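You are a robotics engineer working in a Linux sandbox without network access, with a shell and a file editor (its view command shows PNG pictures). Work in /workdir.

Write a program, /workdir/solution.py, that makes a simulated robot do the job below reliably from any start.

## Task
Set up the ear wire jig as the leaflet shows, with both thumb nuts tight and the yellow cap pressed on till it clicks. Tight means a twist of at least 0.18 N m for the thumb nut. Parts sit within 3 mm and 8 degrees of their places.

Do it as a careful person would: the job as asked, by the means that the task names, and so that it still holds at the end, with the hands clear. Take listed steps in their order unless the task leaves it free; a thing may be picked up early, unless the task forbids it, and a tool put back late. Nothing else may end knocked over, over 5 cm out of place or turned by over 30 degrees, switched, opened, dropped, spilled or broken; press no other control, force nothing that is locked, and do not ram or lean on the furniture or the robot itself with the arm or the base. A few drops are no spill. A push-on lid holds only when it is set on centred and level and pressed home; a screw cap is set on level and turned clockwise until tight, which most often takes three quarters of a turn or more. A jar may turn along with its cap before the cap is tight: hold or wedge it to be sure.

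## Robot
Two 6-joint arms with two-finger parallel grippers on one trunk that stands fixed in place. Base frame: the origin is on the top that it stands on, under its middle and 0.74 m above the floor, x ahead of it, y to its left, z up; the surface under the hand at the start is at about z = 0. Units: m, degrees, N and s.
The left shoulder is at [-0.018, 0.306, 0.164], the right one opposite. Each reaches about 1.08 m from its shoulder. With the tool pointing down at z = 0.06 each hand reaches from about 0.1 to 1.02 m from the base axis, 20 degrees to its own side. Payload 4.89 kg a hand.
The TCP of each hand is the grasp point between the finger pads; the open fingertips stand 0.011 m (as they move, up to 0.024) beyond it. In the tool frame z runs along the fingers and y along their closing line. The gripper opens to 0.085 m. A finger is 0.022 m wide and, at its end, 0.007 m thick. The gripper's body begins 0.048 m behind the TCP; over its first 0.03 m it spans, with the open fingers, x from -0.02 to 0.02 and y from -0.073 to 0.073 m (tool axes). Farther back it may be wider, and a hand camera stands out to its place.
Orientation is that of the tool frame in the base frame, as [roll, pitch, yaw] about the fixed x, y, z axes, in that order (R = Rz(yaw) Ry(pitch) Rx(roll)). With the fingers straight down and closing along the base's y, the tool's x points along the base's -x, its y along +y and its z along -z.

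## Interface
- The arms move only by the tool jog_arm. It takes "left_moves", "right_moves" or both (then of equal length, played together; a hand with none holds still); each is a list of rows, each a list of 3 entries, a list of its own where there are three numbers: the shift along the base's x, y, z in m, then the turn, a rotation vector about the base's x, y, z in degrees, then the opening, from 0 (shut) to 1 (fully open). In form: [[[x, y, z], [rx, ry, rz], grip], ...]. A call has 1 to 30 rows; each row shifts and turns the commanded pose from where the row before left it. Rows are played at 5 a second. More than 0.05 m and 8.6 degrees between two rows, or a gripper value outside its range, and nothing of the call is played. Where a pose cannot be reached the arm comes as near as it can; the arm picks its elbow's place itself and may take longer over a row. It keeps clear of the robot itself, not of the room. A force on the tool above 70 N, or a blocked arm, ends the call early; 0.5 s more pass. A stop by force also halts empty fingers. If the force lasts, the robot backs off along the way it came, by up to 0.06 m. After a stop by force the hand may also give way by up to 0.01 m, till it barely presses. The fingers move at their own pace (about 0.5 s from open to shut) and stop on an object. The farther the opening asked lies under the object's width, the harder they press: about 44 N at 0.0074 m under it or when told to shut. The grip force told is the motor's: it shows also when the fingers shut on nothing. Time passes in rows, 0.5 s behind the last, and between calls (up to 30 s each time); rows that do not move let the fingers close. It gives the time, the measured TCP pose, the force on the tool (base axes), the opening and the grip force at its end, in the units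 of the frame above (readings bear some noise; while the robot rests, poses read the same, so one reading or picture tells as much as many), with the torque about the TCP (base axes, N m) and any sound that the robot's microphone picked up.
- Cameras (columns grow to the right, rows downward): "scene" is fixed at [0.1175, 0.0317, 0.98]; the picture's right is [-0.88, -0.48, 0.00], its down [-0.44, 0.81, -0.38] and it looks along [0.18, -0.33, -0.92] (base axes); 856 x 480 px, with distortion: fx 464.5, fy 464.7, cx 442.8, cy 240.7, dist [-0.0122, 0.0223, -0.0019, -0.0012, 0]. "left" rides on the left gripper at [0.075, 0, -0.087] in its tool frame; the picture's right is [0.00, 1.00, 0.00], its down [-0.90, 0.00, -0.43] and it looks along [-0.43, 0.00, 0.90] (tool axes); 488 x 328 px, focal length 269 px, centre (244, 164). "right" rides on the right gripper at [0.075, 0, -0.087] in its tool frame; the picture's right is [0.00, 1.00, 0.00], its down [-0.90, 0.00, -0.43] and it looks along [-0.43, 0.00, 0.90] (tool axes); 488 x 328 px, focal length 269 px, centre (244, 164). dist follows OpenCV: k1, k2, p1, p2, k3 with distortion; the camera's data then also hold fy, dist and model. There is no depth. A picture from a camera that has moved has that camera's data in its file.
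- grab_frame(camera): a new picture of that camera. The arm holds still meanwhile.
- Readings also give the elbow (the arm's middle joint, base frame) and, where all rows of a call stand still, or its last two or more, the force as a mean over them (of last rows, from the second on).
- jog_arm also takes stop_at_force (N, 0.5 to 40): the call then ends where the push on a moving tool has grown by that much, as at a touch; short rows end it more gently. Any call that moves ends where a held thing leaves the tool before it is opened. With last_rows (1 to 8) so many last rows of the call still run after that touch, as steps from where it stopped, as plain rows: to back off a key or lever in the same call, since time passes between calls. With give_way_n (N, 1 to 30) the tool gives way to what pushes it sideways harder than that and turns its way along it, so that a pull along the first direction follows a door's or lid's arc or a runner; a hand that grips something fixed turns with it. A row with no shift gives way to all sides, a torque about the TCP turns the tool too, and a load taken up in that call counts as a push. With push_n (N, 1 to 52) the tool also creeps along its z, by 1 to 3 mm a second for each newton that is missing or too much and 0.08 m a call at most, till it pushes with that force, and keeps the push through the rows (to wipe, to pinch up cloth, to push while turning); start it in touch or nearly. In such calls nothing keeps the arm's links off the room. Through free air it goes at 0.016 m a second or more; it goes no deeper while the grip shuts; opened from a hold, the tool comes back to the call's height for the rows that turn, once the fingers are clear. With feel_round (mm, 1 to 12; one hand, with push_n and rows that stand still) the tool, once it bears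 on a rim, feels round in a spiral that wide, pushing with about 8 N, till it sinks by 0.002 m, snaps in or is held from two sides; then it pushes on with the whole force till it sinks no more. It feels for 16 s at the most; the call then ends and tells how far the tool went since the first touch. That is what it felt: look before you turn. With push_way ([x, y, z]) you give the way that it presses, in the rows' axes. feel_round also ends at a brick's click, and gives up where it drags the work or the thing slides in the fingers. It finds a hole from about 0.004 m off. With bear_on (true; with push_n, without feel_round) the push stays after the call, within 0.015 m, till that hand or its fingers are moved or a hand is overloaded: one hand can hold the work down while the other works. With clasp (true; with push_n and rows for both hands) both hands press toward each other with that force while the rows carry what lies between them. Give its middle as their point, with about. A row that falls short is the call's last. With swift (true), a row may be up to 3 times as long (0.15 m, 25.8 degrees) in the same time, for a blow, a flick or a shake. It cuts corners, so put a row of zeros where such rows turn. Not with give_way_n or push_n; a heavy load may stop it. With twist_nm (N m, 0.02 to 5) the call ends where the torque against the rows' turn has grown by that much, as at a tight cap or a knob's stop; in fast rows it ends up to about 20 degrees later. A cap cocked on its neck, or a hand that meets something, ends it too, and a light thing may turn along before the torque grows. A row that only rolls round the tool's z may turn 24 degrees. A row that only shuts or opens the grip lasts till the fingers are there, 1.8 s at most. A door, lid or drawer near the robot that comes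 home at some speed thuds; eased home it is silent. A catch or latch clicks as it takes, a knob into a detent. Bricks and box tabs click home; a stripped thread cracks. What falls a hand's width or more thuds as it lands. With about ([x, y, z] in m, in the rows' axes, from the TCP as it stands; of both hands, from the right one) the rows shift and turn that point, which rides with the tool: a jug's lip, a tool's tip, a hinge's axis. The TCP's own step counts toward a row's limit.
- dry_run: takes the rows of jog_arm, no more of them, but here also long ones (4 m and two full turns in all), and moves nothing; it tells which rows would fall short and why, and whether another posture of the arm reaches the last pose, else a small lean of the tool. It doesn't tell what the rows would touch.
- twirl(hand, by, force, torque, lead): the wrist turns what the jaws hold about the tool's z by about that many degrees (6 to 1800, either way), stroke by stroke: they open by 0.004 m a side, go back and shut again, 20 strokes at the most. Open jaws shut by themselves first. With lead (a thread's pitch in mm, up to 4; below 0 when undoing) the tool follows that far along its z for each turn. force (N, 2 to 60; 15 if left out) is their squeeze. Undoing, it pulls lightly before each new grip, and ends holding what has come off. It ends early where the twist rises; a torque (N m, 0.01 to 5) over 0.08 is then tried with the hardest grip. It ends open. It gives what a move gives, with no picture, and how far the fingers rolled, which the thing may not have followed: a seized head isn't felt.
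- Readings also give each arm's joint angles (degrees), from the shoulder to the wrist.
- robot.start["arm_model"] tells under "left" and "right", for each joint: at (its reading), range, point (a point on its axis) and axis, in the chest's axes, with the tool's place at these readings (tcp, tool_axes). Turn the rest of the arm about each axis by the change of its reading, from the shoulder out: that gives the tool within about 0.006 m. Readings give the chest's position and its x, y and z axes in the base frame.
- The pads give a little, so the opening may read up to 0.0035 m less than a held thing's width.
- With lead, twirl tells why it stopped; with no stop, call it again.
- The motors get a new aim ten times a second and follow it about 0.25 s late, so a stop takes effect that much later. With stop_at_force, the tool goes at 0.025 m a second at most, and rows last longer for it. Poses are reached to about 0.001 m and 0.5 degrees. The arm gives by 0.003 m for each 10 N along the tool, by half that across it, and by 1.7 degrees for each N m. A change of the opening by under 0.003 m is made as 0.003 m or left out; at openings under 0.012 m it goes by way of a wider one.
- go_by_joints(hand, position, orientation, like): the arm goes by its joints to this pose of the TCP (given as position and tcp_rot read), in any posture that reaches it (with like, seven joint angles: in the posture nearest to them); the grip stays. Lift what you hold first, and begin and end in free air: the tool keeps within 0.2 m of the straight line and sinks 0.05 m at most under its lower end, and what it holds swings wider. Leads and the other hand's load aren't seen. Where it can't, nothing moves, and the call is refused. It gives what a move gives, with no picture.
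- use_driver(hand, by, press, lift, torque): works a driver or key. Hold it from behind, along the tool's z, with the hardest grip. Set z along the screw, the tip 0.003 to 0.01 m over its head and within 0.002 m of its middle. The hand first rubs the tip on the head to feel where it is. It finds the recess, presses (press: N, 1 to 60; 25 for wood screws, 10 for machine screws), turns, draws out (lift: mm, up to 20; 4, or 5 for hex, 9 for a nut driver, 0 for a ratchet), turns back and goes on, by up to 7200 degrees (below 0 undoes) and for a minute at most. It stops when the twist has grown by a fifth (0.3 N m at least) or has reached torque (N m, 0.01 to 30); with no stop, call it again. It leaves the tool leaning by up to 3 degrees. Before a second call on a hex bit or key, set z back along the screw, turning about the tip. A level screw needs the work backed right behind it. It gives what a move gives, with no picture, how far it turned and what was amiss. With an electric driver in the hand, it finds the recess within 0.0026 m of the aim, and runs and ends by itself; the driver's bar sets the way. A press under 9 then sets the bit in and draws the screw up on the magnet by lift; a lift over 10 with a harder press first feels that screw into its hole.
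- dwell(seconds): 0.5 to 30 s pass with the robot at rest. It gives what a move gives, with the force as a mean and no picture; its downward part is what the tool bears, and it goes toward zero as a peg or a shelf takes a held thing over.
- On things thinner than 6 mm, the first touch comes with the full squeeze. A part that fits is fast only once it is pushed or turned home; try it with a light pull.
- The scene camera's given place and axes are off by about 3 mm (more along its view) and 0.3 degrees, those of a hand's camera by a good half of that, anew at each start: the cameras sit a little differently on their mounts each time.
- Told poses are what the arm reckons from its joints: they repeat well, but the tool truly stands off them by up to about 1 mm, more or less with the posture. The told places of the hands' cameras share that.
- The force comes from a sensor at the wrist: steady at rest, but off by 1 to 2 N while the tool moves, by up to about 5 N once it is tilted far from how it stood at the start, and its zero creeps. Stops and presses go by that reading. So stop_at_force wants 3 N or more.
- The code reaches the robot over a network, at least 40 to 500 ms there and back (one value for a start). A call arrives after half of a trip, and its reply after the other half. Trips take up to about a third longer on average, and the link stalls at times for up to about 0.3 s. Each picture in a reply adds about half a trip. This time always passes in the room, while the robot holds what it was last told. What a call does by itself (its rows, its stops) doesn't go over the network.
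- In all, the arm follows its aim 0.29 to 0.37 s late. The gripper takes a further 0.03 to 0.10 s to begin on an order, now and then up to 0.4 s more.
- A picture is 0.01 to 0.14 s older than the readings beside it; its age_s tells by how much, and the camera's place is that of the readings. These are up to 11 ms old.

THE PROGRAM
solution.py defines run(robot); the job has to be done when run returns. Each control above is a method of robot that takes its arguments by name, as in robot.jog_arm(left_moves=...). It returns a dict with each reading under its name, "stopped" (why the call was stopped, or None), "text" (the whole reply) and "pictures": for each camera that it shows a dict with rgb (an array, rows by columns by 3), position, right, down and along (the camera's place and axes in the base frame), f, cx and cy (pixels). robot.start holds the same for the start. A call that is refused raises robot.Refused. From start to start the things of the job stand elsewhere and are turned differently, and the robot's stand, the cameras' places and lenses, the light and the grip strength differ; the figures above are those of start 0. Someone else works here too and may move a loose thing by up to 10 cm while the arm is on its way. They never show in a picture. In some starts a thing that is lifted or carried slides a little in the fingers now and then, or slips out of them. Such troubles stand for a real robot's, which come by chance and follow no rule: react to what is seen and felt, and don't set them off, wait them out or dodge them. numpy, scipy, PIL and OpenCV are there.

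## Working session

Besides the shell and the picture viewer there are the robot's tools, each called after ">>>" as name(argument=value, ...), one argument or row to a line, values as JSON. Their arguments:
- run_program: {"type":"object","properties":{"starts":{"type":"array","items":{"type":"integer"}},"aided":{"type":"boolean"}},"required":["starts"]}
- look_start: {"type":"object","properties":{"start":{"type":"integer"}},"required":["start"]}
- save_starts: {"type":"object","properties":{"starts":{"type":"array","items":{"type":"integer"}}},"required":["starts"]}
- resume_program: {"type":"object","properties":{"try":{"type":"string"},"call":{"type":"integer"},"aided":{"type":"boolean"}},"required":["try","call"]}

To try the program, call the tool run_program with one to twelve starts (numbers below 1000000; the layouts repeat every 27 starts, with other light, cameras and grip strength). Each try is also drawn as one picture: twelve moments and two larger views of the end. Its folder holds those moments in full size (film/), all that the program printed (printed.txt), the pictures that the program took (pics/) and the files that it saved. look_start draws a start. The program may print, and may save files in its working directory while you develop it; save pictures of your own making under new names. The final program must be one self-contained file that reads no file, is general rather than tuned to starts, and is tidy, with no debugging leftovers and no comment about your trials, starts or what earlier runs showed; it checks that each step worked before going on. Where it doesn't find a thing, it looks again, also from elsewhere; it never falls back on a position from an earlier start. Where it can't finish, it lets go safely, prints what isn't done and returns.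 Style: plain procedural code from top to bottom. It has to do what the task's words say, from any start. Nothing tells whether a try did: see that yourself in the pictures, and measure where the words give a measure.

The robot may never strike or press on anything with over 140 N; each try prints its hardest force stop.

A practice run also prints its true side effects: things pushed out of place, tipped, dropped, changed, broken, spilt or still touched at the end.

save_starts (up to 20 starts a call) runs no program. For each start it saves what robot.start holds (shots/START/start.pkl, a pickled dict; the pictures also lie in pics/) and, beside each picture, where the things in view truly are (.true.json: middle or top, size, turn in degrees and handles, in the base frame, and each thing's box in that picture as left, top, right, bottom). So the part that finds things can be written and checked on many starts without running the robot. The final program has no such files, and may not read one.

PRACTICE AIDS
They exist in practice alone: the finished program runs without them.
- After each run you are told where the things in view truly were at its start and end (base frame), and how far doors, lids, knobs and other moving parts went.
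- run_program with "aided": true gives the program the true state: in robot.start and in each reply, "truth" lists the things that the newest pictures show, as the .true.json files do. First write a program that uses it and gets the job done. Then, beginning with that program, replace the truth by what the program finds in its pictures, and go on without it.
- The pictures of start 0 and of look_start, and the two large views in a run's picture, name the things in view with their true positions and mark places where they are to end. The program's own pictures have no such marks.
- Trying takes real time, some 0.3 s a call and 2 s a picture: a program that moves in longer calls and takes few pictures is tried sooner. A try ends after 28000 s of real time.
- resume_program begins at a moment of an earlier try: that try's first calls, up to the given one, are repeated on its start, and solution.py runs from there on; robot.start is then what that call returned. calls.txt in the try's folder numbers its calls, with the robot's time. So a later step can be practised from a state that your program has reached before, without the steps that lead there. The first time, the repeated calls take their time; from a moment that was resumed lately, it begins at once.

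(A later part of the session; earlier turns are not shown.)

```bash
cd /workdir && cat dev/src/a_* dev/src/b_* dev/src/c_*
```

```text
"""Sets up the ear wire jig with the right arm and its hand camera.

The program finds the jig's plate, surveys the bench, and then takes the leaflet's steps in their
order: find the part, plan a grasp that suits both its present place and its seat, carry it over,
feel it home, fasten it, and look whether it sits.  Poses are 4 x 4 matrices in the base frame.
Lengths are in metres, except in the drawings made with block() and drum(), which are in mm.
"""
import contextlib
import functools
import itertools
from collections import Counter

import cv2
import numpy as np
from scipy.sparse.csgraph import dijkstra
from scipy.spatial.transform import Rotation

# ---------------------------------------------------------------- poses and solids

MM = 0.001
UP = np.array([0.0, 0.0, 1.0])
inverse = np.linalg.inv


def length(v):
    return np.sqrt(np.einsum("...i,...i", v, v))


def unit(v):
    return v / np.maximum(length(v), 1e-12)[..., None]


def angle_between(a, b):
    return np.degrees(np.arccos(np.clip((unit(a) * unit(b)).sum(-1), -1, 1)))


def pose(x=0.0, y=0.0, z=0.0, roll=0.0, pitch=0.0, yaw=0.0):
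    T = np.eye(4)
    T[:3, :3] = Rotation.from_euler("xyz", [roll, pitch, yaw], degrees=True).as_matrix()
    T[:3, 3] = x, y, z
    return T


def shifted(T, shift):
    T = T.copy()
    T[..., :3, 3] += shift
    return T


def nudge(step):
    """The pose made of a shift and a rotation vector."""
    T = np.eye(4)
    T[:3, :3] = cv2.Rodrigues(np.asarray(step[3:], float))[0]
    T[:3, 3] = step[:3]
    return T


def apply(T, points):
    return np.asarray(points, float) @ T[:3, :3].T + T[:3, 3]


def turn_between(a, b):
    """The rotation vector, in degrees about the base axes, from pose a to pose b."""
    return Rotation.from_matrix(b[:3, :3] @ a[:3, :3].T).as_rotvec(degrees=True)


def block(x0, x1, y0, y1, z0, z1):
    """A solid is (pose of its middle, half sizes, whether it is round about its z)."""
    low, high = np.array([x0, y0, z0]) * MM, np.array([x1, y1, z1]) * MM
    return pose(*(low + high) / 2), (high - low) / 2, False


def drum(x, y, radius, z0, z1):
    return block(x - radius, x + radius, y - radius, y + radius, z0, z1)[:2] + (True,)


def placed(T, solids):
    return [(T @ middle, half, is_round) for middle, half, is_round in solids]


def distance(solid, points):
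    """Signed distance from points to a solid."""
    T, half, is_round = solid
    x, y, z = np.moveaxis(np.abs((points - T[:3, 3]) @ T[:3, :3]), -1, 0)
    over = np.array([np.hypot(x, y) - half[0], z - half[2]] if is_round
                    else [x - half[0], y - half[1], z - half[2]])
    return np.sqrt((np.maximum(over, 0) ** 2).sum(0)) + np.minimum(over.max(0), 0)


def first_hit(solids, eye, rays):
    """How many ray lengths from the eye each ray meets one of the solids (inf for none)."""
    nearest = np.full(rays.shape[:-1], np.inf)
    for T, half, is_round in solids:
        start = (eye - T[:3, 3]) @ T[:3, :3]
        way = np.moveaxis(rays @ T[:3, :3], -1, 0) + 1e-12
        enter, leave = 0.0, np.inf
        for i in (2,) if is_round else (0, 1, 2):
            middle, spread = -start[i] / way[i], half[i] / np.abs(way[i])
            enter, leave = np.maximum(enter, middle - spread), np.minimum(leave, middle + spread)
        if is_round:
            square = way[0] ** 2 + way[1] ** 2
            middle = -(start[0] * way[0] + start[1] * way[1]) / square
            spread = np.sqrt(np.maximum(middle ** 2 - (start[:2] @ start[:2] - half[0] ** 2) / square, 0))
            enter, leave = np.maximum(enter, middle - spread), np.minimum(leave, middle + spread)
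        nearest = np.where((enter < leave) & (enter < nearest), enter, nearest)
    return nearest


# ---------------------------------------------------------------- drawings

# The jig's frame lies on the bench under the plate's middle: x to the far side, y to the left.
PLATE_TOP = 0.020
PLATE = block(-69, 69, -110, 110, 0, 20)
RACK = block(-59, 51, -312.5, -177.5, 0, 20)
HOLES = {row + str(i + 1): (x, 34 - 34 * i) for row, x in (("A", 8), ("B", -26)) for i in range(4)}
POSTS = [drum(21, 82, 3, 20, 43), drum(-47, 82, 3, 20, 43), drum(47, 34, 5, 20, 40),
         drum(56.8, -45, 3, 20, 27), drum(37.2, -45, 3, 20, 27)]
LUGS = [block(-21, 3, -132, 132, 0, 2.5), drum(-9, 122, 5, 0, 6), drum(-9, -122, 5, 0, 6),
        block(-81, 73, -256, -234, 0, 2.5), drum(-70, -245, 5, 0, 6), drum(62, -245, 5, 0, 6)]
BENCH = block(-390, 420, -410, 1400, -100, 0)
CLUTTER = block(-2000, 2000, -2000, 2000, -100, 36)
# Two walls, the window's sill and frame, and the stand of the next work place.
WALLS = [block(-2000, 2000, -900, -425, -800, 2000), block(450, 900, -900, 2000, -800, 2000),
         block(-2000, -204, -500, -197, 256, 293), block(-2000, -225, -500, -340, 256, 2000),
         block(205, 450, 490, 930, 0, 275)]

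# The leaflet's frame lies in the middle of its foot, x up its face and z out of it.
LEAFLET_LEAN = 61.5
LEAFLET = block(0, 300, -211, 211, -8, 0)
LEAFLET_ROOM = block(-4, 305, -215, 215, -12, 2)
LEAFLET_STAND = block(70, 195, -215, 215, 0, 120)

# Each part stands on z = 0 of its own frame and looks the same after a turn by repeat degrees.  Its
# first solid has its colour.  Bores are (x, y, radius, z of the mouth).  Holds, the places to grip it
# by, are (x, z, roll, yaw, width, height, cost).  It meets its seat entry mm before it is home, and
# stands proud by so many mm until it is fastened.
PIN = drum(0, 0, 3.9, 0, 13.5)
KINDS = {
    "wire guide": dict(
        colour="blue", round=False, repeat=180, pinned=False, entry=23, proud=0,
        solids=[block(-50, 50, -12, 12, 0, 12)],
        bores=[(x, 0, 3.6, z) for x in (-34, 34) for z in (0, 12)],
        holds=[(x, 6, 0, 0, 24, 12, x / 50) for x in (0, 18, 36)] + [(x, 6, 90, 0, 12, 24, 1) for x in (0, 22)]),
    "thumb nut": dict(
        colour="gold", round=True, repeat=15, pinned=False, entry=11, proud=6,
        solids=[drum(0, 0, 12.6, 4.4, 15), drum(0, 0, 7, 0, 4.4)],
        bores=[(0, 0, 3.3, 0), (0, 0, 3.3, 15)], holds=[(0, 9.5, 0, 0, 25.5, 11, 0)]),
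    "bending lever": dict(
        colour="red", round=False, repeat=360, pinned=False, entry=20, proud=0,
        solids=[block(104.5, 164, -7.5, 7.5, 0, 15.5), block(10, 104.5, -6, 6, 0, 12),
                drum(0, 0, 12, 0, 12), drum(45, 0, 3, 12, 26)],
        bores=[(0, 0, 5.4, 0), (0, 0, 5.4, 12)],
        holds=[(x, 6, 0, 0, 12, 12, abs(x - 60) / 40) for x in (32, 45, 60, 74, 88)]
        + [(45, 19, 0, 90, 6, 14, 2), (62, 6, 90, 0, 12, 12, 1), (88, 6, 90, 0, 12, 12, 1)]),
    "pivot cap": dict(
        colour="gold", round=True, repeat=15, pinned=False, entry=8, proud=2,
        solids=[drum(0, 0, 10.6, 1, 11.8), drum(0, 0, 9.3, 11.8, 14.2), drum(0, 0, 9.7, 0, 1)],
        bores=[(0, 0, 5, 0)], holds=[(0, 6.2, 0, 0, 22, 12, 0)]),
    "nylon roller": dict(
        colour="white", round=True, repeat=15, pinned=False, entry=14, proud=0,
        solids=[drum(0, 0, 9.9, 0, 14)],
        bores=[(0, 0, 3.4, 0), (0, 0, 3.4, 14)], holds=[(0, 7, 0, 0, 20, 14, 0)]),
    "small former": dict(
        colour="red", round=True, repeat=15, pinned=True, entry=14, proud=0,
        solids=[drum(0, 0, 10.8, 13.5, 33.3), PIN], bores=[], holds=[(0, 24, 0, 0, 22, 19, 0)]),
    "large former": dict(
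        colour="gold", round=True, repeat=15, pinned=True, entry=14, proud=0,
        solids=[drum(0, 0, 16.7, 13.5, 33.5), PIN], bores=[], holds=[(0, 24, 0, 0, 34, 19, 0)]),
    "stop peg": dict(
        colour="black", round=True, repeat=15, pinned=True, entry=14, proud=0,
        solids=[drum(0, 0, 6.3, 13.5, 32.8), PIN], bores=[], holds=[(0, 24, 0, 0, 13, 19, 0)]),
}

# What the leaflet shows, in its order: each part and its seat in the jig's frame.
STEPS = [
    ("wire guide", pose(-0.013, 0.082, 0.020)),
    ("thumb nut", pose(0.021, 0.082, 0.032)),
    ("thumb nut", pose(-0.047, 0.082, 0.032)),
    ("bending lever", pose(0.047, 0.034, 0.020, yaw=-90)),
    ("pivot cap", pose(0.047, 0.034, 0.032)),
    ("nylon roller", pose(0.047, -0.011, 0.032)),
] + [(kind, pose(*np.array(HOLES[hole]) * MM, 0.006)) for kind, hole in (
    ("small former", "A2"), ("large former", "B3"),
    ("stop peg", "B1"), ("stop peg", "A4"), ("stop peg", "B4"))]


# ---------------------------------------------------------------- the robot's shape

SHOULDER = np.array([0.06, -0.42, 0.164])
UPPER_ARM, FOREARM, SIDESTEP, WRIST, HAND = 0.425, 0.392, 0.134, 0.1, 0.242
JOINTS_LOW = np.radians([-165, -90, 10, -60, 22, -168])
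JOINTS_HIGH = np.radians([165, 107, 168, 265, 158, 168])
JOINT_WEIGHTS = np.array([0.45, 0.35, 0.35, 0.2, 0.2, 0.08])
DOWN = pose(pitch=180)
FULLY_OPEN = 0.085
CAMERA_AT = np.array([0.075, 0, -0.087])
PEDESTAL = [drum(60, -420, 78, 0, 30), drum(60, -420, 70, 0, 70), drum(60, -420, 63, 0, 228)]
TRUNK = [drum(0, 0, 45, 0, 70), block(-100, 74, -30, 30, 60, 108), drum(-10, 0, 35, 100, 900),
         drum(60, 420, 78, 0, 228), block(-150, 125, 215, 480, 100, 650)]
RIMS = (np.array(list(itertools.product(np.linspace(-1, 1, 12), (-1, 0, 1), (-1, 1)))),
        np.array([(np.cos(a), np.sin(a), z) for a in np.radians(range(0, 360, 30)) for z in (-1, 1)]))


def joints_for(T):
    """The right arm's six joint angles for tool poses."""
    x, z = T[..., :3, 0], T[..., :3, 2]
    wrist = T[..., :3, 3] - HAND * z - SHOULDER
    radius = np.maximum(length(wrist[..., :2]), SIDESTEP)
    pan = np.arctan2(wrist[..., 1], wrist[..., 0]) - np.arcsin(SIDESTEP / radius)
    ahead = np.stack([np.cos(pan), np.sin(pan), 0 * pan], -1)
    side = np.cross(UP, ahead)
    link = unit(np.cross(z, side))
    out, high = ((wrist - WRIST * link) * ahead).sum(-1), (wrist - WRIST * link)[..., 2]
    bend = (out ** 2 + high ** 2 - UPPER_ARM ** 2 - FOREARM ** 2) / (2 * UPPER_ARM * FOREARM)
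    elbow = np.arccos(np.clip(bend, -1, 1))
    lift = np.arctan2(out, high) - np.arctan2(FOREARM * np.sin(elbow), UPPER_ARM + FOREARM * np.cos(elbow))
    return np.stack([pan, lift, elbow, lift + elbow + np.arctan2(link[..., 2], (link * ahead).sum(-1)),
                     np.radians(angle_between(z, side)),
                     np.arctan2((x * np.cross(link, z)).sum(-1), -(x * link).sum(-1))], -1)


def arm_at(q):
    """The tool poses and the links, as (one end, other end, radius), at rows of joint angles."""
    pan, lift, elbow, bend, lean, roll = np.moveaxis(q, -1, 0)[..., None]
    ahead = np.concatenate([np.cos(pan), np.sin(pan), 0 * pan], -1)
    side = np.cross(UP, ahead)
    upper, fore, link = (np.sin(a) * ahead + np.cos(a) * UP
                         for a in (lift, lift + elbow, lift + elbow - bend + np.pi / 2))
    z = np.sin(lean) * np.cross(side, link) + np.cos(lean) * side
    x = np.sin(roll) * np.cross(link, z) - np.cos(roll) * link
    knee = SHOULDER + UPPER_ARM * upper
    first = knee + FOREARM * fore
    second = first + SIDESTEP * side
    third = second + WRIST * link
    T = np.tile(np.eye(4), q.shape[:-1] + (1, 1))
    T[..., :3, :] = np.stack([x, np.cross(z, x), z, third + HAND * z], -1)
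    return T, [(SHOULDER + 0 * side, SHOULDER + 0.158 * side, 0.06),
               (SHOULDER + 0.138 * side, knee + 0.138 * side, 0.05),
               (knee + 0.02 * side, knee + 0.15 * side, 0.06),
               (knee, first, 0.042),
               (first - 0.018 * side, second, 0.044),
               (second - 0.018 * link, third, 0.043),
               (third - 0.02 * z, third + 0.1 * z, 0.042),
               (first - 0.08 * fore, first + 0.004 * fore, 0.061),
               (SHOULDER + 0.138 * side, SHOULDER + 0.138 * side + 0.1 * upper, 0.076)]


def fingertip(opening):
    """How far the fingertips stand beyond the TCP."""
    return np.sqrt(0.0575 ** 2 - (opening / 2 - 0.0057) ** 2) - 0.033


@functools.cache
def hand_balls(opening):
    """Balls (x, y, z, radius) in the tool frame that outline the gripper and its camera."""
    pad, tip = opening / 2 / MM, fingertip(opening) / MM
    half = [(x, pad + y, tip - back, 0) for x in (-11, -5.5, 0, 5.5, 11) for y in (0, 7.5)
            for back in (0, 5, 10, 16, 23, 30, 37)] + [(x, pad + 3.7, tip, 0) for x in (-11, 0, 11)]
    for share in np.linspace(0, 1, 7):
        half += [(x * (7 + 6 * share), pad + 12 + 19 * share, tip - 6 - 40 * share, 0) for x in (-1, 0, 1)]
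    for share in np.linspace(0, 1, 4):
        half += [(0, pad + 25 + share * (31 - 0.75 * pad), tip - 51 - 43 * share, 10)]
        half += [(x, pad + 7 + share * (6 - pad), (tip - 45) * (1 - share) - 77 * share, 8) for x in (-12, 12)]
    half += [(0, 10, -65, 17), (0, 27, -86, 18), (-41, 6, -97, 17), (-41, 6, -111, 17)]
    half += [(27 * np.cos(a), 27 * np.sin(a), -115, 13) for a in np.radians([18, 54, 90, 126, 162])]
    middle = [(83, 0, -101, 21), (55, 0, -118, 10)]
    return np.vstack([half, np.array(half) * [1, -1, 1, 1], middle]) * MM


def rim_points(solids):
    """Points round the upper and lower rims of solids."""
    return np.vstack([apply(middle, RIMS[is_round] * half) for middle, half, is_round in solids])


def part_balls(kind, T):
    """A part's outline, as balls without size."""
    return np.pad(rim_points(placed(T, KINDS[kind]["solids"])), ((0, 0), (0, 1)))


def gap_to_solids(points, radii, solids, enough=0.03):
    """For each row of balls, the least gap to the solids; gaps beyond enough are not told apart."""
    gap = np.full(len(points), enough)
    centres = points.mean(1)
    spans = (length(points - centres[:, None]) + radii).max(1)
    lowest = points[..., 2] - radii
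    for solid in solids:
        top = solid[0][2, 3] + np.abs(solid[0][2, :3]) @ solid[1]
        if lowest.min() < top + enough and (rows := distance(solid, centres) - spans < enough).any():
            low = np.flatnonzero((lowest[rows] < top + enough).any(0))
            gaps = distance(solid, points[np.ix_(rows, low)]) - radii[low]
            gap[rows] = np.minimum(gap[rows], gaps.min(1, initial=enough))
    return gap


def carried(T, balls):
    """The middles of balls that ride on the tool, for rows of tool poses."""
    return balls[:, :3] @ T[:, :3, :3].transpose(0, 2, 1) + T[:, None, :3, 3]


def arm_gap(s, q, opening):
    """For rows of joint angles, the room that is left beyond the arm's safety margins."""
    T, links = arm_at(q)
    hand = hand_balls(opening)
    hand = hand[(hand[:, 3] > 0.009) | (hand[:, 2] > hand[:, 2].max() - MM)]
    shares = np.linspace(0, 1, 9)[:, None]
    points = np.concatenate([a[:, None] + shares * (b - a)[:, None] for a, b, _ in links], 1)
    radii = np.repeat([radius for _, _, radius in links], len(shares))
    room = gap_to_solids(points, radii, s["room"] + s["leaflet"] + s["fixtures"] + solids_of(s["seated"]), 0.045) - 0.012
    bench = (points[..., 2] - radii).min(1) - 0.036
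    wrist = slice(4 * len(shares), 7 * len(shares))
    points = np.concatenate([points[:, wrist], carried(T, hand)], 1)
    radii = np.r_[radii[wrist], hand[:, 3]]
    own = [gap_to_solids(points, radii, PEDESTAL, 0.055) - 0.022,
           gap_to_solids(points[:, :-len(hand)], radii[:-len(hand)], TRUNK, 0.045) - 0.012]
    for (a, b, _), radius in zip(links, (0.089, 0.084)):
        offsets, span = points - a[:, None], (b - a)[:, None]
        along = np.clip(np.einsum("...i,...i", offsets, span) / length(span) ** 2, 0, 1)
        own.append((length(offsets - along[..., None] * span) - radii).min(1) - radius)
    # The robot keeps clear of itself in any case, so a want of room there counts for less.
    own = np.min(own, axis=0)
    barred = [length((q - other) * JOINT_WEIGHTS) / 3 - 0.015 for other in s["barred"]]
    return np.min([room, bench, np.maximum(own, own / 4)] + barred, axis=0)


def without(things, but):
    return [thing for thing in things if not any(thing is other for other in but)]


def solids_of(things):
    return [solid for thing in things for solid in thing["solids"]]


def obstacles(s, but=()):
    """All solids that the hand has to keep clear of, leaving out the things in but."""
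    things = without(s["loose"] + s["strangers"] + s["seated"], but)
    return PEDESTAL + TRUNK + s["room"] + s["leaflet"] + s["fixtures"] + solids_of(things)


def clearance(s, T, opening, solids, held=None, enough=0.03):
    """For rows of tool poses, the hand's gap to the solids and the arm's spare room."""
    q = joints_for(T)
    balls = hand_balls(opening)
    if held:
        balls = np.vstack([balls, part_balls(held["kind"], held["pose"])])
    off_axis = length((T[:, :3, 3] - HAND * T[:, :3, 2] - SHOULDER)[:, :2])
    arm = np.minimum(off_axis - 0.165, 0.1 * np.minimum(q - JOINTS_LOW, JOINTS_HIGH - q).min(1))
    hand = np.zeros(len(T))
    if (rows := arm > -0.02).any():
        arm[rows] = np.minimum(arm[rows], arm_gap(s, q[rows], opening))
    if (rows := arm > -0.02).any():
        hand[rows] = gap_to_solids(carried(T[rows], balls), balls[:, 3], solids, enough)
    return hand, arm
```

```bash
cd /workdir && cat dev/src/d_* dev/src/e_* dev/src/f_*
```

```text
# ---------------------------------------------------------------- moving the arm


class Trouble(Exception):
    """Something did not go as meant; the step is then tried anew."""


class NoWay(Trouble):
    """No clear way was found for the arm, which has not moved."""


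def note(s, reply):
    s["tool"] = pose(*reply["right_position"], *reply["right_tcp_rot"])
    s["width"], s["force"] = reply["right_opening"], np.array(reply["right_force"])
    s["clicked"] |= "snap" in reply["text"] or "click" in reply["text"]
    return reply


def rows_through(poses, opening):
    return [[(b[:3, 3] - a[:3, 3]).tolist(), turn_between(a, b).tolist(), float(min(opening / FULLY_OPEN, 1))]
            for a, b in zip(poses, poses[1:])]


def straight(a, b, pace=0.02):
    """The poses after a on the straight way to b, one for each row."""
    shift, turn = b[:3, 3] - a[:3, 3], turn_between(a, b)
    count = int(max(length(shift) / pace, length(turn) / 8)) + 1
    poses = []
    for share in np.arange(1, count + 1) / count:
        poses.append(shifted(a, share * shift))
        poses[-1][:3, :3] = Rotation.from_rotvec(share * turn, degrees=True).as_matrix() @ a[:3, :3]
    return poses


def play(s, poses, **options):
    """Take the tool through the poses, one row each, and keep track of the commanded pose.

    If a link of the arm touches anything, the arm goes back a little, and that posture is barred.
    """
    for first in range(0, len(poses), 30):
        chain = [s["aim"], *poses[first:first + 30]]
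        reply = note(s, s["robot"].jog_arm(right_moves=rows_through(chain, s["opening"]), **options))
        s["aim"] = s["tool"] if reply["stopped"] else chain[-1]
        if "leant on" in reply["text"]:
            s["barred"].append(joints_for(s["tool"]))
            got_to = length(np.array(chain)[:, :3, 3] - s["tool"][:3, 3]).argmin()
            back = [s["aim"]] + straight(s["aim"], chain[max(0, got_to - 3)])
            note(s, s["robot"].jog_arm(right_moves=rows_through(back, s["opening"])))
            raise Trouble("the arm touched something")
        if reply["stopped"]:
            break
    return reply


def move(s, poses, **options):
    """A move through free air, which has to arrive."""
    stopped = play(s, poses, **options)["stopped"]
    miss, turn = s["tool"][:3, 3] - s["aim"][:3, 3], turn_between(s["aim"], s["tool"])
    if stopped or length(miss) > 0.006 or length(turn) > 3:
        s["barred"] += [] if stopped else [joints_for(s["aim"])]
        s["aim"] = s["tool"]
        raise Trouble(stopped or "the arm fell short")
    # The commanded pose is not told, so its estimate is drawn toward each reading.
    s["aim"] = shifted(s["aim"], miss * (0.3 if length(miss) < 0.0012 else 0.8))
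    s["aim"][:3, :3] = Rotation.from_rotvec(0.3 * turn, degrees=True).as_matrix() @ s["aim"][:3, :3]


def set_opening(s, opening):
    s["opening"] = opening
    play(s, [s["aim"]])


def joint_way(a, b, pace=0.02):
    """The tool poses, about pace apart, as the joints go evenly from a to b."""
    return arm_at(np.linspace(a, b, int(length((b - a) * JOINT_WEIGHTS) / pace) + 2))[0]


def route(s, start, goal, opening, held):
    """Joint angles to go through from start to goal, clear of all that is known; None if none are found."""
    solids = obstacles(s) + [CLUTTER]

    def gaps(poses):
        hand, arm = clearance(s, poses, opening, solids, held)
        return np.minimum(hand, arm + 0.005)

    ends = np.array([start, goal])
    end_joints, end_gaps = joints_for(ends), gaps(ends)
    if end_gaps[1] < 0:
        return None
    outward = unit((ends[:, :3, 3] - SHOULDER) * [1, 1, 0])
    posts = [shifted(ends, up * UP + out * outward) for up in (0, 0.03, 0.08, 0.2) for out in (0, 0.08, -0.08)]
    posts = np.vstack(posts[1:] + [[pose(0.35, -0.42, z) @ DOWN for z in (0.12, 0.35)]])
    nodes = [np.r_[pan, q[1:5], roll] for q in joints_for(posts)
             for pan, roll in np.linspace(*end_joints[:, [0, 5]], 3).tolist() + [q[[0, 5]]]]
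    nodes = np.unique(np.round(nodes, 4), axis=0)
    nodes = np.vstack([end_joints, nodes[gaps(arm_at(nodes)[0]) > 0.015]])
    costs = length((nodes[:, None] - nodes) * JOINT_WEIGHTS) + 0.03
    free = set()
    for _ in range(150):
        total, before = dijkstra(costs, indices=1, return_predecessors=True)
        if total[0] > 100:
            break
        way = [0]
        while way[-1] != 1:
            way.append(before[way[-1]])
        for i, j in set(zip(way, way[1:])) - free:
            poses = joint_way(nodes[i], nodes[j], 0.015)
            away = length(poses[:, None, :3, 3] - ends[:, :3, 3])
            if (gaps(poses) < np.minimum(0.015, (end_gaps - 0.001 + 0.1 * away).min(1))).any():
                costs[i, j] = costs[j, i] = 1000
                break
            free.add((i, j))
        else:
            return nodes[way]
    return None


def paced(corners, pace):
    """Row poses along a route, easing in and out."""
    fine = np.vstack([joint_way(a, b, 0.002) for a, b in zip(corners, corners[1:])])
    turns = Rotation.from_matrix(fine[1:, :3, :3] @ fine[:-1, :3, :3].transpose(0, 2, 1)).magnitude()
    rows = np.r_[0, np.maximum(length(np.diff(fine[:, :3, 3], axis=0)) / pace, np.degrees(turns) / 7).cumsum()]
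    steps = np.r_[0.4, np.ones(int(rows[-1]) + 1), 0.4, 0.1]
    marks = np.searchsorted(rows, steps.cumsum()[:-1] / steps.sum() * rows[-1])
    return list(fine[marks]) + [fine[-1]]


def clear_way(s, goal, beyond=()):
    """Row poses that lead to goal, if the robot says that it can follow them and go on beyond; else None."""
    corners = route(s, s["aim"], goal, max(s["opening"], s["width"]), s["held"])
    if corners is None:
        return None
    poses = paced(corners, 0.025 if s["held"] else 0.04)
    some = [poses[i] for i in np.unique(np.linspace(0, len(poses) - 1, 30 - len(beyond)).round().astype(int))]
    try:
        text = s["robot"].dry_run(right_moves=rows_through([s["aim"], *some, *beyond], s["opening"]))["text"]
    except s["robot"].Refused:
        return None
    return None if "would fall short" in text else poses


def travel(s, goal, beyond=()):
    """Go to goal if there is a clear way; tell whether there was."""
    poses = clear_way(s, goal, beyond)
    if poses:
        move(s, poses)
    return bool(poses)


# ---------------------------------------------------------------- the hand camera


def pixels(view, points):
    """Where points lie in a view, in array coordinates."""
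    local = (points - view["eye"][:3, 3]) @ view["eye"][:3, :3]
    return view["f"] * local[..., :2] / np.maximum(local[..., 2:], 0.01) + view["centre"]


def rays_through(view, at):
    flat = (np.asarray(at, float) - view["centre"]) / view["f"]
    return flat @ view["eye"][:3, :2].T + view["eye"][:3, 2]


def on_level(view, at, height):
    """The points at a height that are seen at these pixels."""
    rays = rays_through(view, at)
    return view["eye"][:3, 3] + rays * (height - view["eye"][2, 3]) / np.minimum(rays[..., 2:], -1e-6)


def sample(image, at, mode=cv2.INTER_NEAREST):
    """An image's values at rows of pixels; zero outside of it."""
    return cv2.remap(image, np.float32(at), None, mode)


def arm_solids(T):
    """The arm's links as round solids, a little larger than they are."""
    solids = []
    for a, b, radius in arm_at(joints_for(T))[1][:6]:
        middle = pose(*(a + b) / 2)
        middle[:3, :3] = np.linalg.svd([b - a])[2][::-1].T
        solids.append((middle, np.array([radius, radius, length(b - a) / 2 + radius]) + 0.008, True))
    return solids


def told_pose(picture):
    T = pose(*picture["position"])
    T[:3, :3] = Rotation.from_matrix(np.c_[picture["right"], picture["down"], picture["along"]]).as_matrix()
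    return T


def make_view(s, picture):
    """A picture with its camera's pose and a mask of where the hand is not in the way."""
    told = told_pose(picture)
    view = dict(told=told, eye=told @ s["mount"], f=picture["f"], tool=told @ inverse(s["camera"]),
                centre=np.array([picture["cx"], picture["cy"]]) - 0.5,
                image=cv2.GaussianBlur(np.float32(picture["rgb"]), (0, 0), 0.6),
                open=np.ones(picture["rgb"].shape[:2], np.uint8),
                screens=arm_solids(s["tool"]) + PEDESTAL + TRUNK)
    balls = hand_balls(s["width"])
    rim = np.vstack([np.eye(3), -np.eye(3)])
    for side, (near, far) in itertools.product((-1, 1), ((-0.026, 1), (-0.08, -0.005))):
        some = balls[(side * balls[:, 1] >= 0) & (balls[:, 2] > near) & (balls[:, 2] < far)]
        at = pixels(view, apply(s["tool"], (some[:, None, :3] + some[:, None, 3:] * rim).reshape(-1, 3)))
        cv2.fillConvexPoly(view["open"], cv2.convexHull(np.int32(np.round(at))), 0)
    return view


def snap(s):
    return make_view(s, s["robot"].grab_frame(camera="right")["pictures"]["right"])


def look_at(s, point, away, lean=0, side=None, yaw=None, unlike=()):
    """Take a picture of a point from about that far away, and lean degrees off straight above.

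    Where it can, the camera stands on the given side of the point (a bearing in degrees), with the
    tool at the given yaw, and sees the point from another direction than the views in unlike did.
    """
    stands = [(0, 0)] + list(itertools.product((15, 28, 40), range(0, 360, 30)))
    leans, sides, yaws, aways = np.array([(*stand, turn, away * more) for stand in stands
                                          for turn in range(0, 360, 30) for more in (1, 1.3)]).T
    bearing = np.radians(sides)
    tipped = Rotation.from_rotvec(leans[:, None] * np.c_[-np.sin(bearing), np.cos(bearing), 0 * bearing], degrees=True)
    toward = tipped.apply(UP)
    T = np.tile(np.eye(4), (len(leans), 1, 1))
    T[:, :3, :3] = (tipped * Rotation.from_euler("yz", np.c_[0 * yaws + 199, yaws], degrees=True)).as_matrix()
    T[:, :3, 3] = point + aways[:, None] * toward - T[:, :3, :3] @ CAMERA_AT
    cost = length((joints_for(T) - joints_for(s["aim"])) * JOINT_WEIGHTS)
    cost += np.abs(leans - lean) / 25 + 3 * (aways / away - 1)
    for wanted, offered in ((side, sides), (yaw, yaws)):
        if wanted is not None:
            cost += np.abs((offered - wanted + 180) % 360 - 180) / 30
    for view in unlike:
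        cost += np.maximum(0, 1 - angle_between(toward, view["eye"][:3, 3] - point) / 35) * 4
    screens = PEDESTAL + TRUNK + s["room"][1:] + s["leaflet"]
    for spot in apply(pose(*point), [(0, 0, 0), (0.02, 0, 0), (-0.02, 0, 0), (0, 0.02, 0), (0, -0.02, 0)]):
        cost += first_hit(screens, spot, toward) < aways
    for some in np.array_split(np.argsort(cost), 15):
        hand, arm = clearance(s, T[some], max(s["opening"], s["width"]), obstacles(s) + [CLUTTER], s["held"])
        for i in some[(hand > 0.02) & (arm > 0.008)][:8]:
            if first_hit(arm_solids(T[i]), point, toward[i:i + 1])[0] > aways[i] and travel(s, T[i]):
                return snap(s)
    raise NoWay("there is no way to get a look")


def outline(solids, bores, eye, spacing=0.002):
    """Points and tangents along the edges of solids and of their bores that are seen from the eye."""
    points, tangents = [], []

    def line(a, b):
        count = int(length(b - a) / spacing) + 1
        points.append(a + (b - a) * (np.arange(count)[:, None] + 0.5) / count)
        tangents.append(np.tile(unit(b - a), (count, 1)))

    def ring(T, radius, z):
        a = np.linspace(0, 2 * np.pi, max(12, int(2 * np.pi * radius / spacing)), endpoint=False)
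        points.append(apply(T, np.c_[radius * np.cos(a), radius * np.sin(a), z + 0 * a]))
        tangents.append(np.c_[-np.sin(a), np.cos(a), 0 * a] @ T[:3, :3].T)

    for T, half, is_round in solids:
        if is_round:
            x, y, _ = (eye - T[:3, 3]) @ T[:3, :3]
            for sign in (-1, 1):
                ring(T, half[0], sign * half[2])
                if np.hypot(x, y) > half[0]:
                    a = np.arctan2(y, x) + sign * np.arccos(half[0] / np.hypot(x, y))
                    line(*apply(T, [(np.cos(a), np.sin(a), z) * half for z in (-1, 1)]))
        else:
            for axis, u, v in itertools.product(range(3), (-1, 1), (-1, 1)):
                line(*apply(T, np.roll([[-1, u, v], [1, u, v]], axis, 1) * half))
    for x, y, radius, z in bores:
        ring(shifted(np.eye(4), [x * MM, y * MM, 0]), radius * MM, z * MM)
    points, tangents = np.vstack(points), np.vstack(tangents)
    rays = unit(points - eye)
    aside = 0.003 * unit(np.cross(rays, tangents))
    depths = first_hit(solids, eye, np.array([rays, rays + aside, rays - aside]))
    joint = sum(distance(solid, points) < 0.002 for solid in solids) > 1
    seen = (depths[0] > length(points - eye) - 0.0005) & (np.abs((rays * tangents).sum(1)) < 0.96)
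    seen &= ~joint | np.isinf(depths[1:]).any(0)
    return points[seen], tangents[seen]


def nearest_edges(view, points, tangents, reach):
    """For outline points: the picture's normals, how far along them an edge lies, and its strength."""
    at = pixels(view, points)
    normals = unit(pixels(view, points + 1e-4 * tangents) - at) @ [[0, -1], [1, 0]]
    steps = np.arange(-reach - 1, reach + 1.1, 0.5)
    profile = sample(view["image"], at[:, None] + steps[:, None] * normals[:, None], cv2.INTER_CUBIC)
    slope = length(profile[:, 2:] - profile[:, :-2])
    before, here, after = slope[:, :-2], slope[:, 1:-1], slope[:, 2:]
    peaks = here * (here > before) * (here >= after) * np.exp(-0.85 * (steps[2:-2] / reach) ** 2)
    best = np.arange(len(at)), peaks.argmax(1)
    bend = np.minimum(before[best] - 2 * here[best] + after[best], -1e-6)
    return normals, steps[2:-2][best[1]] + 0.25 * (before[best] - after[best]) / bend, peaks[best]


def in_sight(view, points, screens=(), margin=4):
    """Which points are in the picture, with neither the robot nor one of the screens before them."""
    around = margin * np.array([(0, 0), (1, 0), (-1, 0), (0, 1), (0, -1)])
    eye = view["eye"][:3, 3]
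    clear = first_hit(view["screens"] + list(screens), eye, unit(points - eye)) > length(points - eye) - 0.001
    return clear & sample(view["open"], pixels(view, points)[:, None] + around).all(1)


def sighting(view, edges, T, reach, screens):
    """Compare an outline with a view.

    For the points with an edge nearby: how they move across it as the shape and the camera shift
    and turn, how far off it they are, and their normals.  Last, how many points are in sight.
    """
    axes, eye = view["eye"][:3, :3], view["eye"][:3, 3]
    points, tangents = edges(apply(inverse(T), eye))
    points, tangents = apply(T, points), tangents @ T[:3, :3].T
    seen = in_sight(view, points, screens, reach + 1.5)
    normals, misses, strength = nearest_edges(view, points, tangents, reach)
    local = (points - eye) @ axes
    slope = np.c_[normals, -(normals * local[:, :2]).sum(1) / local[:, 2]] * view["f"] / local[:, 2:]
    push = slope @ axes.T
    slopes = np.c_[push, np.cross(points - T[:3, 3], push), -slope, -np.cross(local, slope)]
    used = seen & (strength > 4)
    return slopes[used], misses[used], normals[used], seen.sum()


def solve(slopes, misses, guess, reach):
    """Least squares for unknowns of about unit size, with ever less weight on outliers."""
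    for scale in np.geomspace(reach, 0.3 * reach, 4):
        weighted = slopes.T / (1 + ((misses - slopes @ guess) / scale) ** 2)
        guess = np.linalg.solve(weighted @ slopes + np.eye(len(guess)), weighted @ misses)
    return guess


def fit(views, edges, T, spread, reaches, screens=(), mount_spread=np.zeros(6)):
    """Move a shape, and perhaps the camera on its mount, till its outline lies on the pictures' edges.

    edges(eye) gives the outline in the shape's frame.  The spreads tell how far off each of three
    shifts and three turns may be.  Returns the pose, the mount's change, and the share of the
    outline that has an edge under it.
    """
    spreads = np.r_[spread, mount_spread]
    change, found, mount = np.zeros(12), T, np.eye(4)
    for reach in reaches:
        sightings = [sighting(dict(view, eye=view["eye"] @ mount), edges, found, reach, screens) for view in views]
        if not any(len(misses) for _, misses, _, _ in sightings):
            return found, mount, 0.0
        slopes = np.vstack([each[0] for each in sightings]) * spreads
        misses = np.concatenate([each[1] for each in sightings]) + slopes @ change
        before, change = change, solve(slopes, misses, change, reach)
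        step, mount = nudge((change * spreads)[:6]), nudge((change * spreads)[6:])
        found = shifted(T, step[:3, 3])
        found[:3, :3] = step[:3, :3] @ T[:3, :3]
    on_edge = 0
    for slopes, misses, normals, _ in sightings:
        # Each view may be off by a pixel of its own, as the arm's poses are.
        misses = misses - slopes * spreads @ (change - before)
        shift = solve(normals, misses, np.zeros(2), reaches[-1])
        on_edge += (np.abs(misses - normals @ shift / max(1, length(shift))) < 0.6).sum()
    return found, mount, on_edge / sum(each[3] for each in sightings)


# ---------------------------------------------------------------- finding the jig and its leaflet

LEVEL = np.array([0.01, 0.01, 0, 0, 0, 0.1])


def plate_edges(eye):
    """The rim of the plate's top and the rims of its holes."""
    points, tangents = outline([PLATE], [(x, y, 4.2, 20) for x, y in HOLES.values()], eye, 0.006)
    top = points[:, 2] > PLATE_TOP - 1e-6
    return points[top], tangents[top]


def match_plate(view):
    """The jig's pose that suits a view best, and how well: the plate's rim and holes seen from above."""
    grain, half = 0.002, 70
    x, y = np.mgrid[-0.02:0.8:grain, -1.1:0.3:grain]
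    at = pixels(view, np.dstack([x, y, 0 * x + PLATE_TOP]))
    above = np.log(sample(view["image"], at, cv2.INTER_LINEAR) + 10)
    shown = cv2.erode(sample(view["open"], at), np.ones((11, 11)))
    rims = np.minimum(length(np.dstack([cv2.Sobel(above, -1, 1, 0), cv2.Sobel(above, -1, 0, 1)])), 0.6) * shown
    pits = np.minimum(cv2.morphologyEx(above.mean(2), cv2.MORPH_BLACKHAT, np.ones((7, 7))), 0.6) * shown
    x, y = np.mgrid[-half:half + 1, -half:half + 1] * grain
    best = 0, np.eye(4)
    for yaw in range(-30, 31, 2):
        spots = apply(pose(yaw=-yaw), np.dstack([x, y, 0 * x]))[..., :2]
        beyond = (np.abs(spots) - PLATE[1][:2]).max(2)
        off_hole = np.min([length(spots - np.array(hole) * MM) for hole in HOLES.values()], 0)
        score = 0
        for image, on, off in ((rims, np.abs(beyond) < 0.002, np.abs(beyond + 0.006) < 0.002),
                               (pits, off_hole < 0.004, np.abs(off_hole - 0.008) < 0.002)):
            score = score + cv2.filter2D(image, -1, np.float32(on / on.sum() - off / off.sum()))
        row, column = np.unravel_index(score.argmax(), score.shape)
        if score.max() > best[0]:
            best = score.max(), pose(row * grain - 0.02, column * grain - 1.1, yaw=yaw)
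    return fit([view], plate_edges, best[1], LEVEL + [0, 0, 0.003, 0, 0, 0], (3, 2, 1.5))[::2]


def set_jig(s, T):
    s["jig"] = T
    s["room"] = placed(T, [BENCH] + WALLS)
    s["fixtures"] = placed(T, [PLATE, RACK] + POSTS + LUGS)


def clear_the_stage(s):
    """Lift both hands, and put the left one aside."""
    now = s["robot"].dwell(seconds=0.5)
    left = pose(*now["left_position"], *now["left_tcp_rot"])
    high = pose(0.42, left[1, 3], 0.42) @ DOWN
    way = [left] + straight(left, high, 0.04) + straight(high, pose(0.42, 0.5, 0.42) @ DOWN, 0.045)
    for first in range(0, len(way) - 1, 30):
        if s["robot"].jog_arm(left_moves=rows_through(way[first:first + 31], FULLY_OPEN))["stopped"]:
            raise Trouble("the left arm could not be put aside")
    move(s, straight(s["aim"], shifted(s["aim"], max(0, 0.42 - s["aim"][2, 3]) * UP), 0.03))


def find_jig(s):
    """Look for the plate from high up, from one place after another."""
    for x, y in ((0.33, -0.42), (0.3, -0.25), (0.3, -0.55), (0.3, -0.05)):
        if travel(s, pose(x, y, 0.4, pitch=12) @ DOWN):
            T, support = match_plate(snap(s))
            if support > 0.55:
                return set_jig(s, shifted(T, -T[2, 3] * UP))
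    raise Trouble("the jig's plate was not found")


def calibrate(s):
    """Find how the camera sits on its mount, from views of the plate with the hand turned all ways."""
    middle = apply(s["jig"], [0, 0, PLATE_TOP])
    views = [look_at(s, middle, away, lean, yaw=yaw) for away, lean, yaw in
             ((0.24, 15, -150), (0.2, 15, -80), (0.27, 0, -10), (0.2, 15, 50), (0.24, 15, 120))]
    T, mount, support = fit(views, plate_edges, s["jig"], LEVEL + [0, 0, 0.0002, 0, 0, 0], (8, 6, 4, 3, 2, 1.5, 1.5),
                            placed(s["jig"], POSTS), [0.003] * 3 + [0.006] * 3)
    if support < 0.5:
        raise Trouble("the plate does not look like the jig's")
    s["mount"] = s["mount"] @ mount
    set_jig(s, T)
    return [dict(view, eye=view["told"] @ s["mount"]) for view in views]


def leaflet_edges(eye):
    points, tangents = outline([LEAFLET], [], eye, 0.02)
    return points[points[:, 2] > -1e-6], tangents[points[:, 2] > -1e-6]


def find_leaflet(s):
    """Find where the leaflet leans, by its being whiter than what is round it."""
    view = look_at(s, apply(s["jig"], [0.22, 0, 0.07]), 0.42, 40, side=180, yaw=0)
    white = np.log(cv2.morphologyEx(view["image"][..., 2], cv2.MORPH_CLOSE, np.ones((5, 5))) + 10)
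    points, tangents = leaflet_edges(UP)
    inward = np.cross(UP, tangents)
    inward *= np.sign(((LEAFLET[0][:3, 3] - points) * inward).sum(1))[:, None]
    shifts = apply(s["jig"], np.mgrid[0.1:0.3:0.005, -0.18:0.18:0.007, 0:1].reshape(3, -1).T)
    best = -np.inf, None
    for yaw in range(-30, 31, 2):
        T = pose(pitch=-LEAFLET_LEAN, yaw=yaw)
        at = [pixels(view, shifts[:, None] + apply(T, points + side * inward)) for side in (0.009, -0.009)]
        step = np.clip(sample(white, at[0]) - sample(white, at[1]), -0.15, 0.15)
        scores = (step * sample(view["open"], at[0]) * sample(view["open"], at[1])).sum(1)
        if scores.max() > best[0]:
            best = scores.max(), shifted(T, shifts[scores.argmax()])
    T = fit([view], leaflet_edges, best[1], LEVEL / 2, (4, 3, 2))[0]
    s["leaflet"] = placed(T, [LEAFLET_ROOM]) + placed(T @ pose(pitch=LEAFLET_LEAN), [LEAFLET_STAND])
    return view
```

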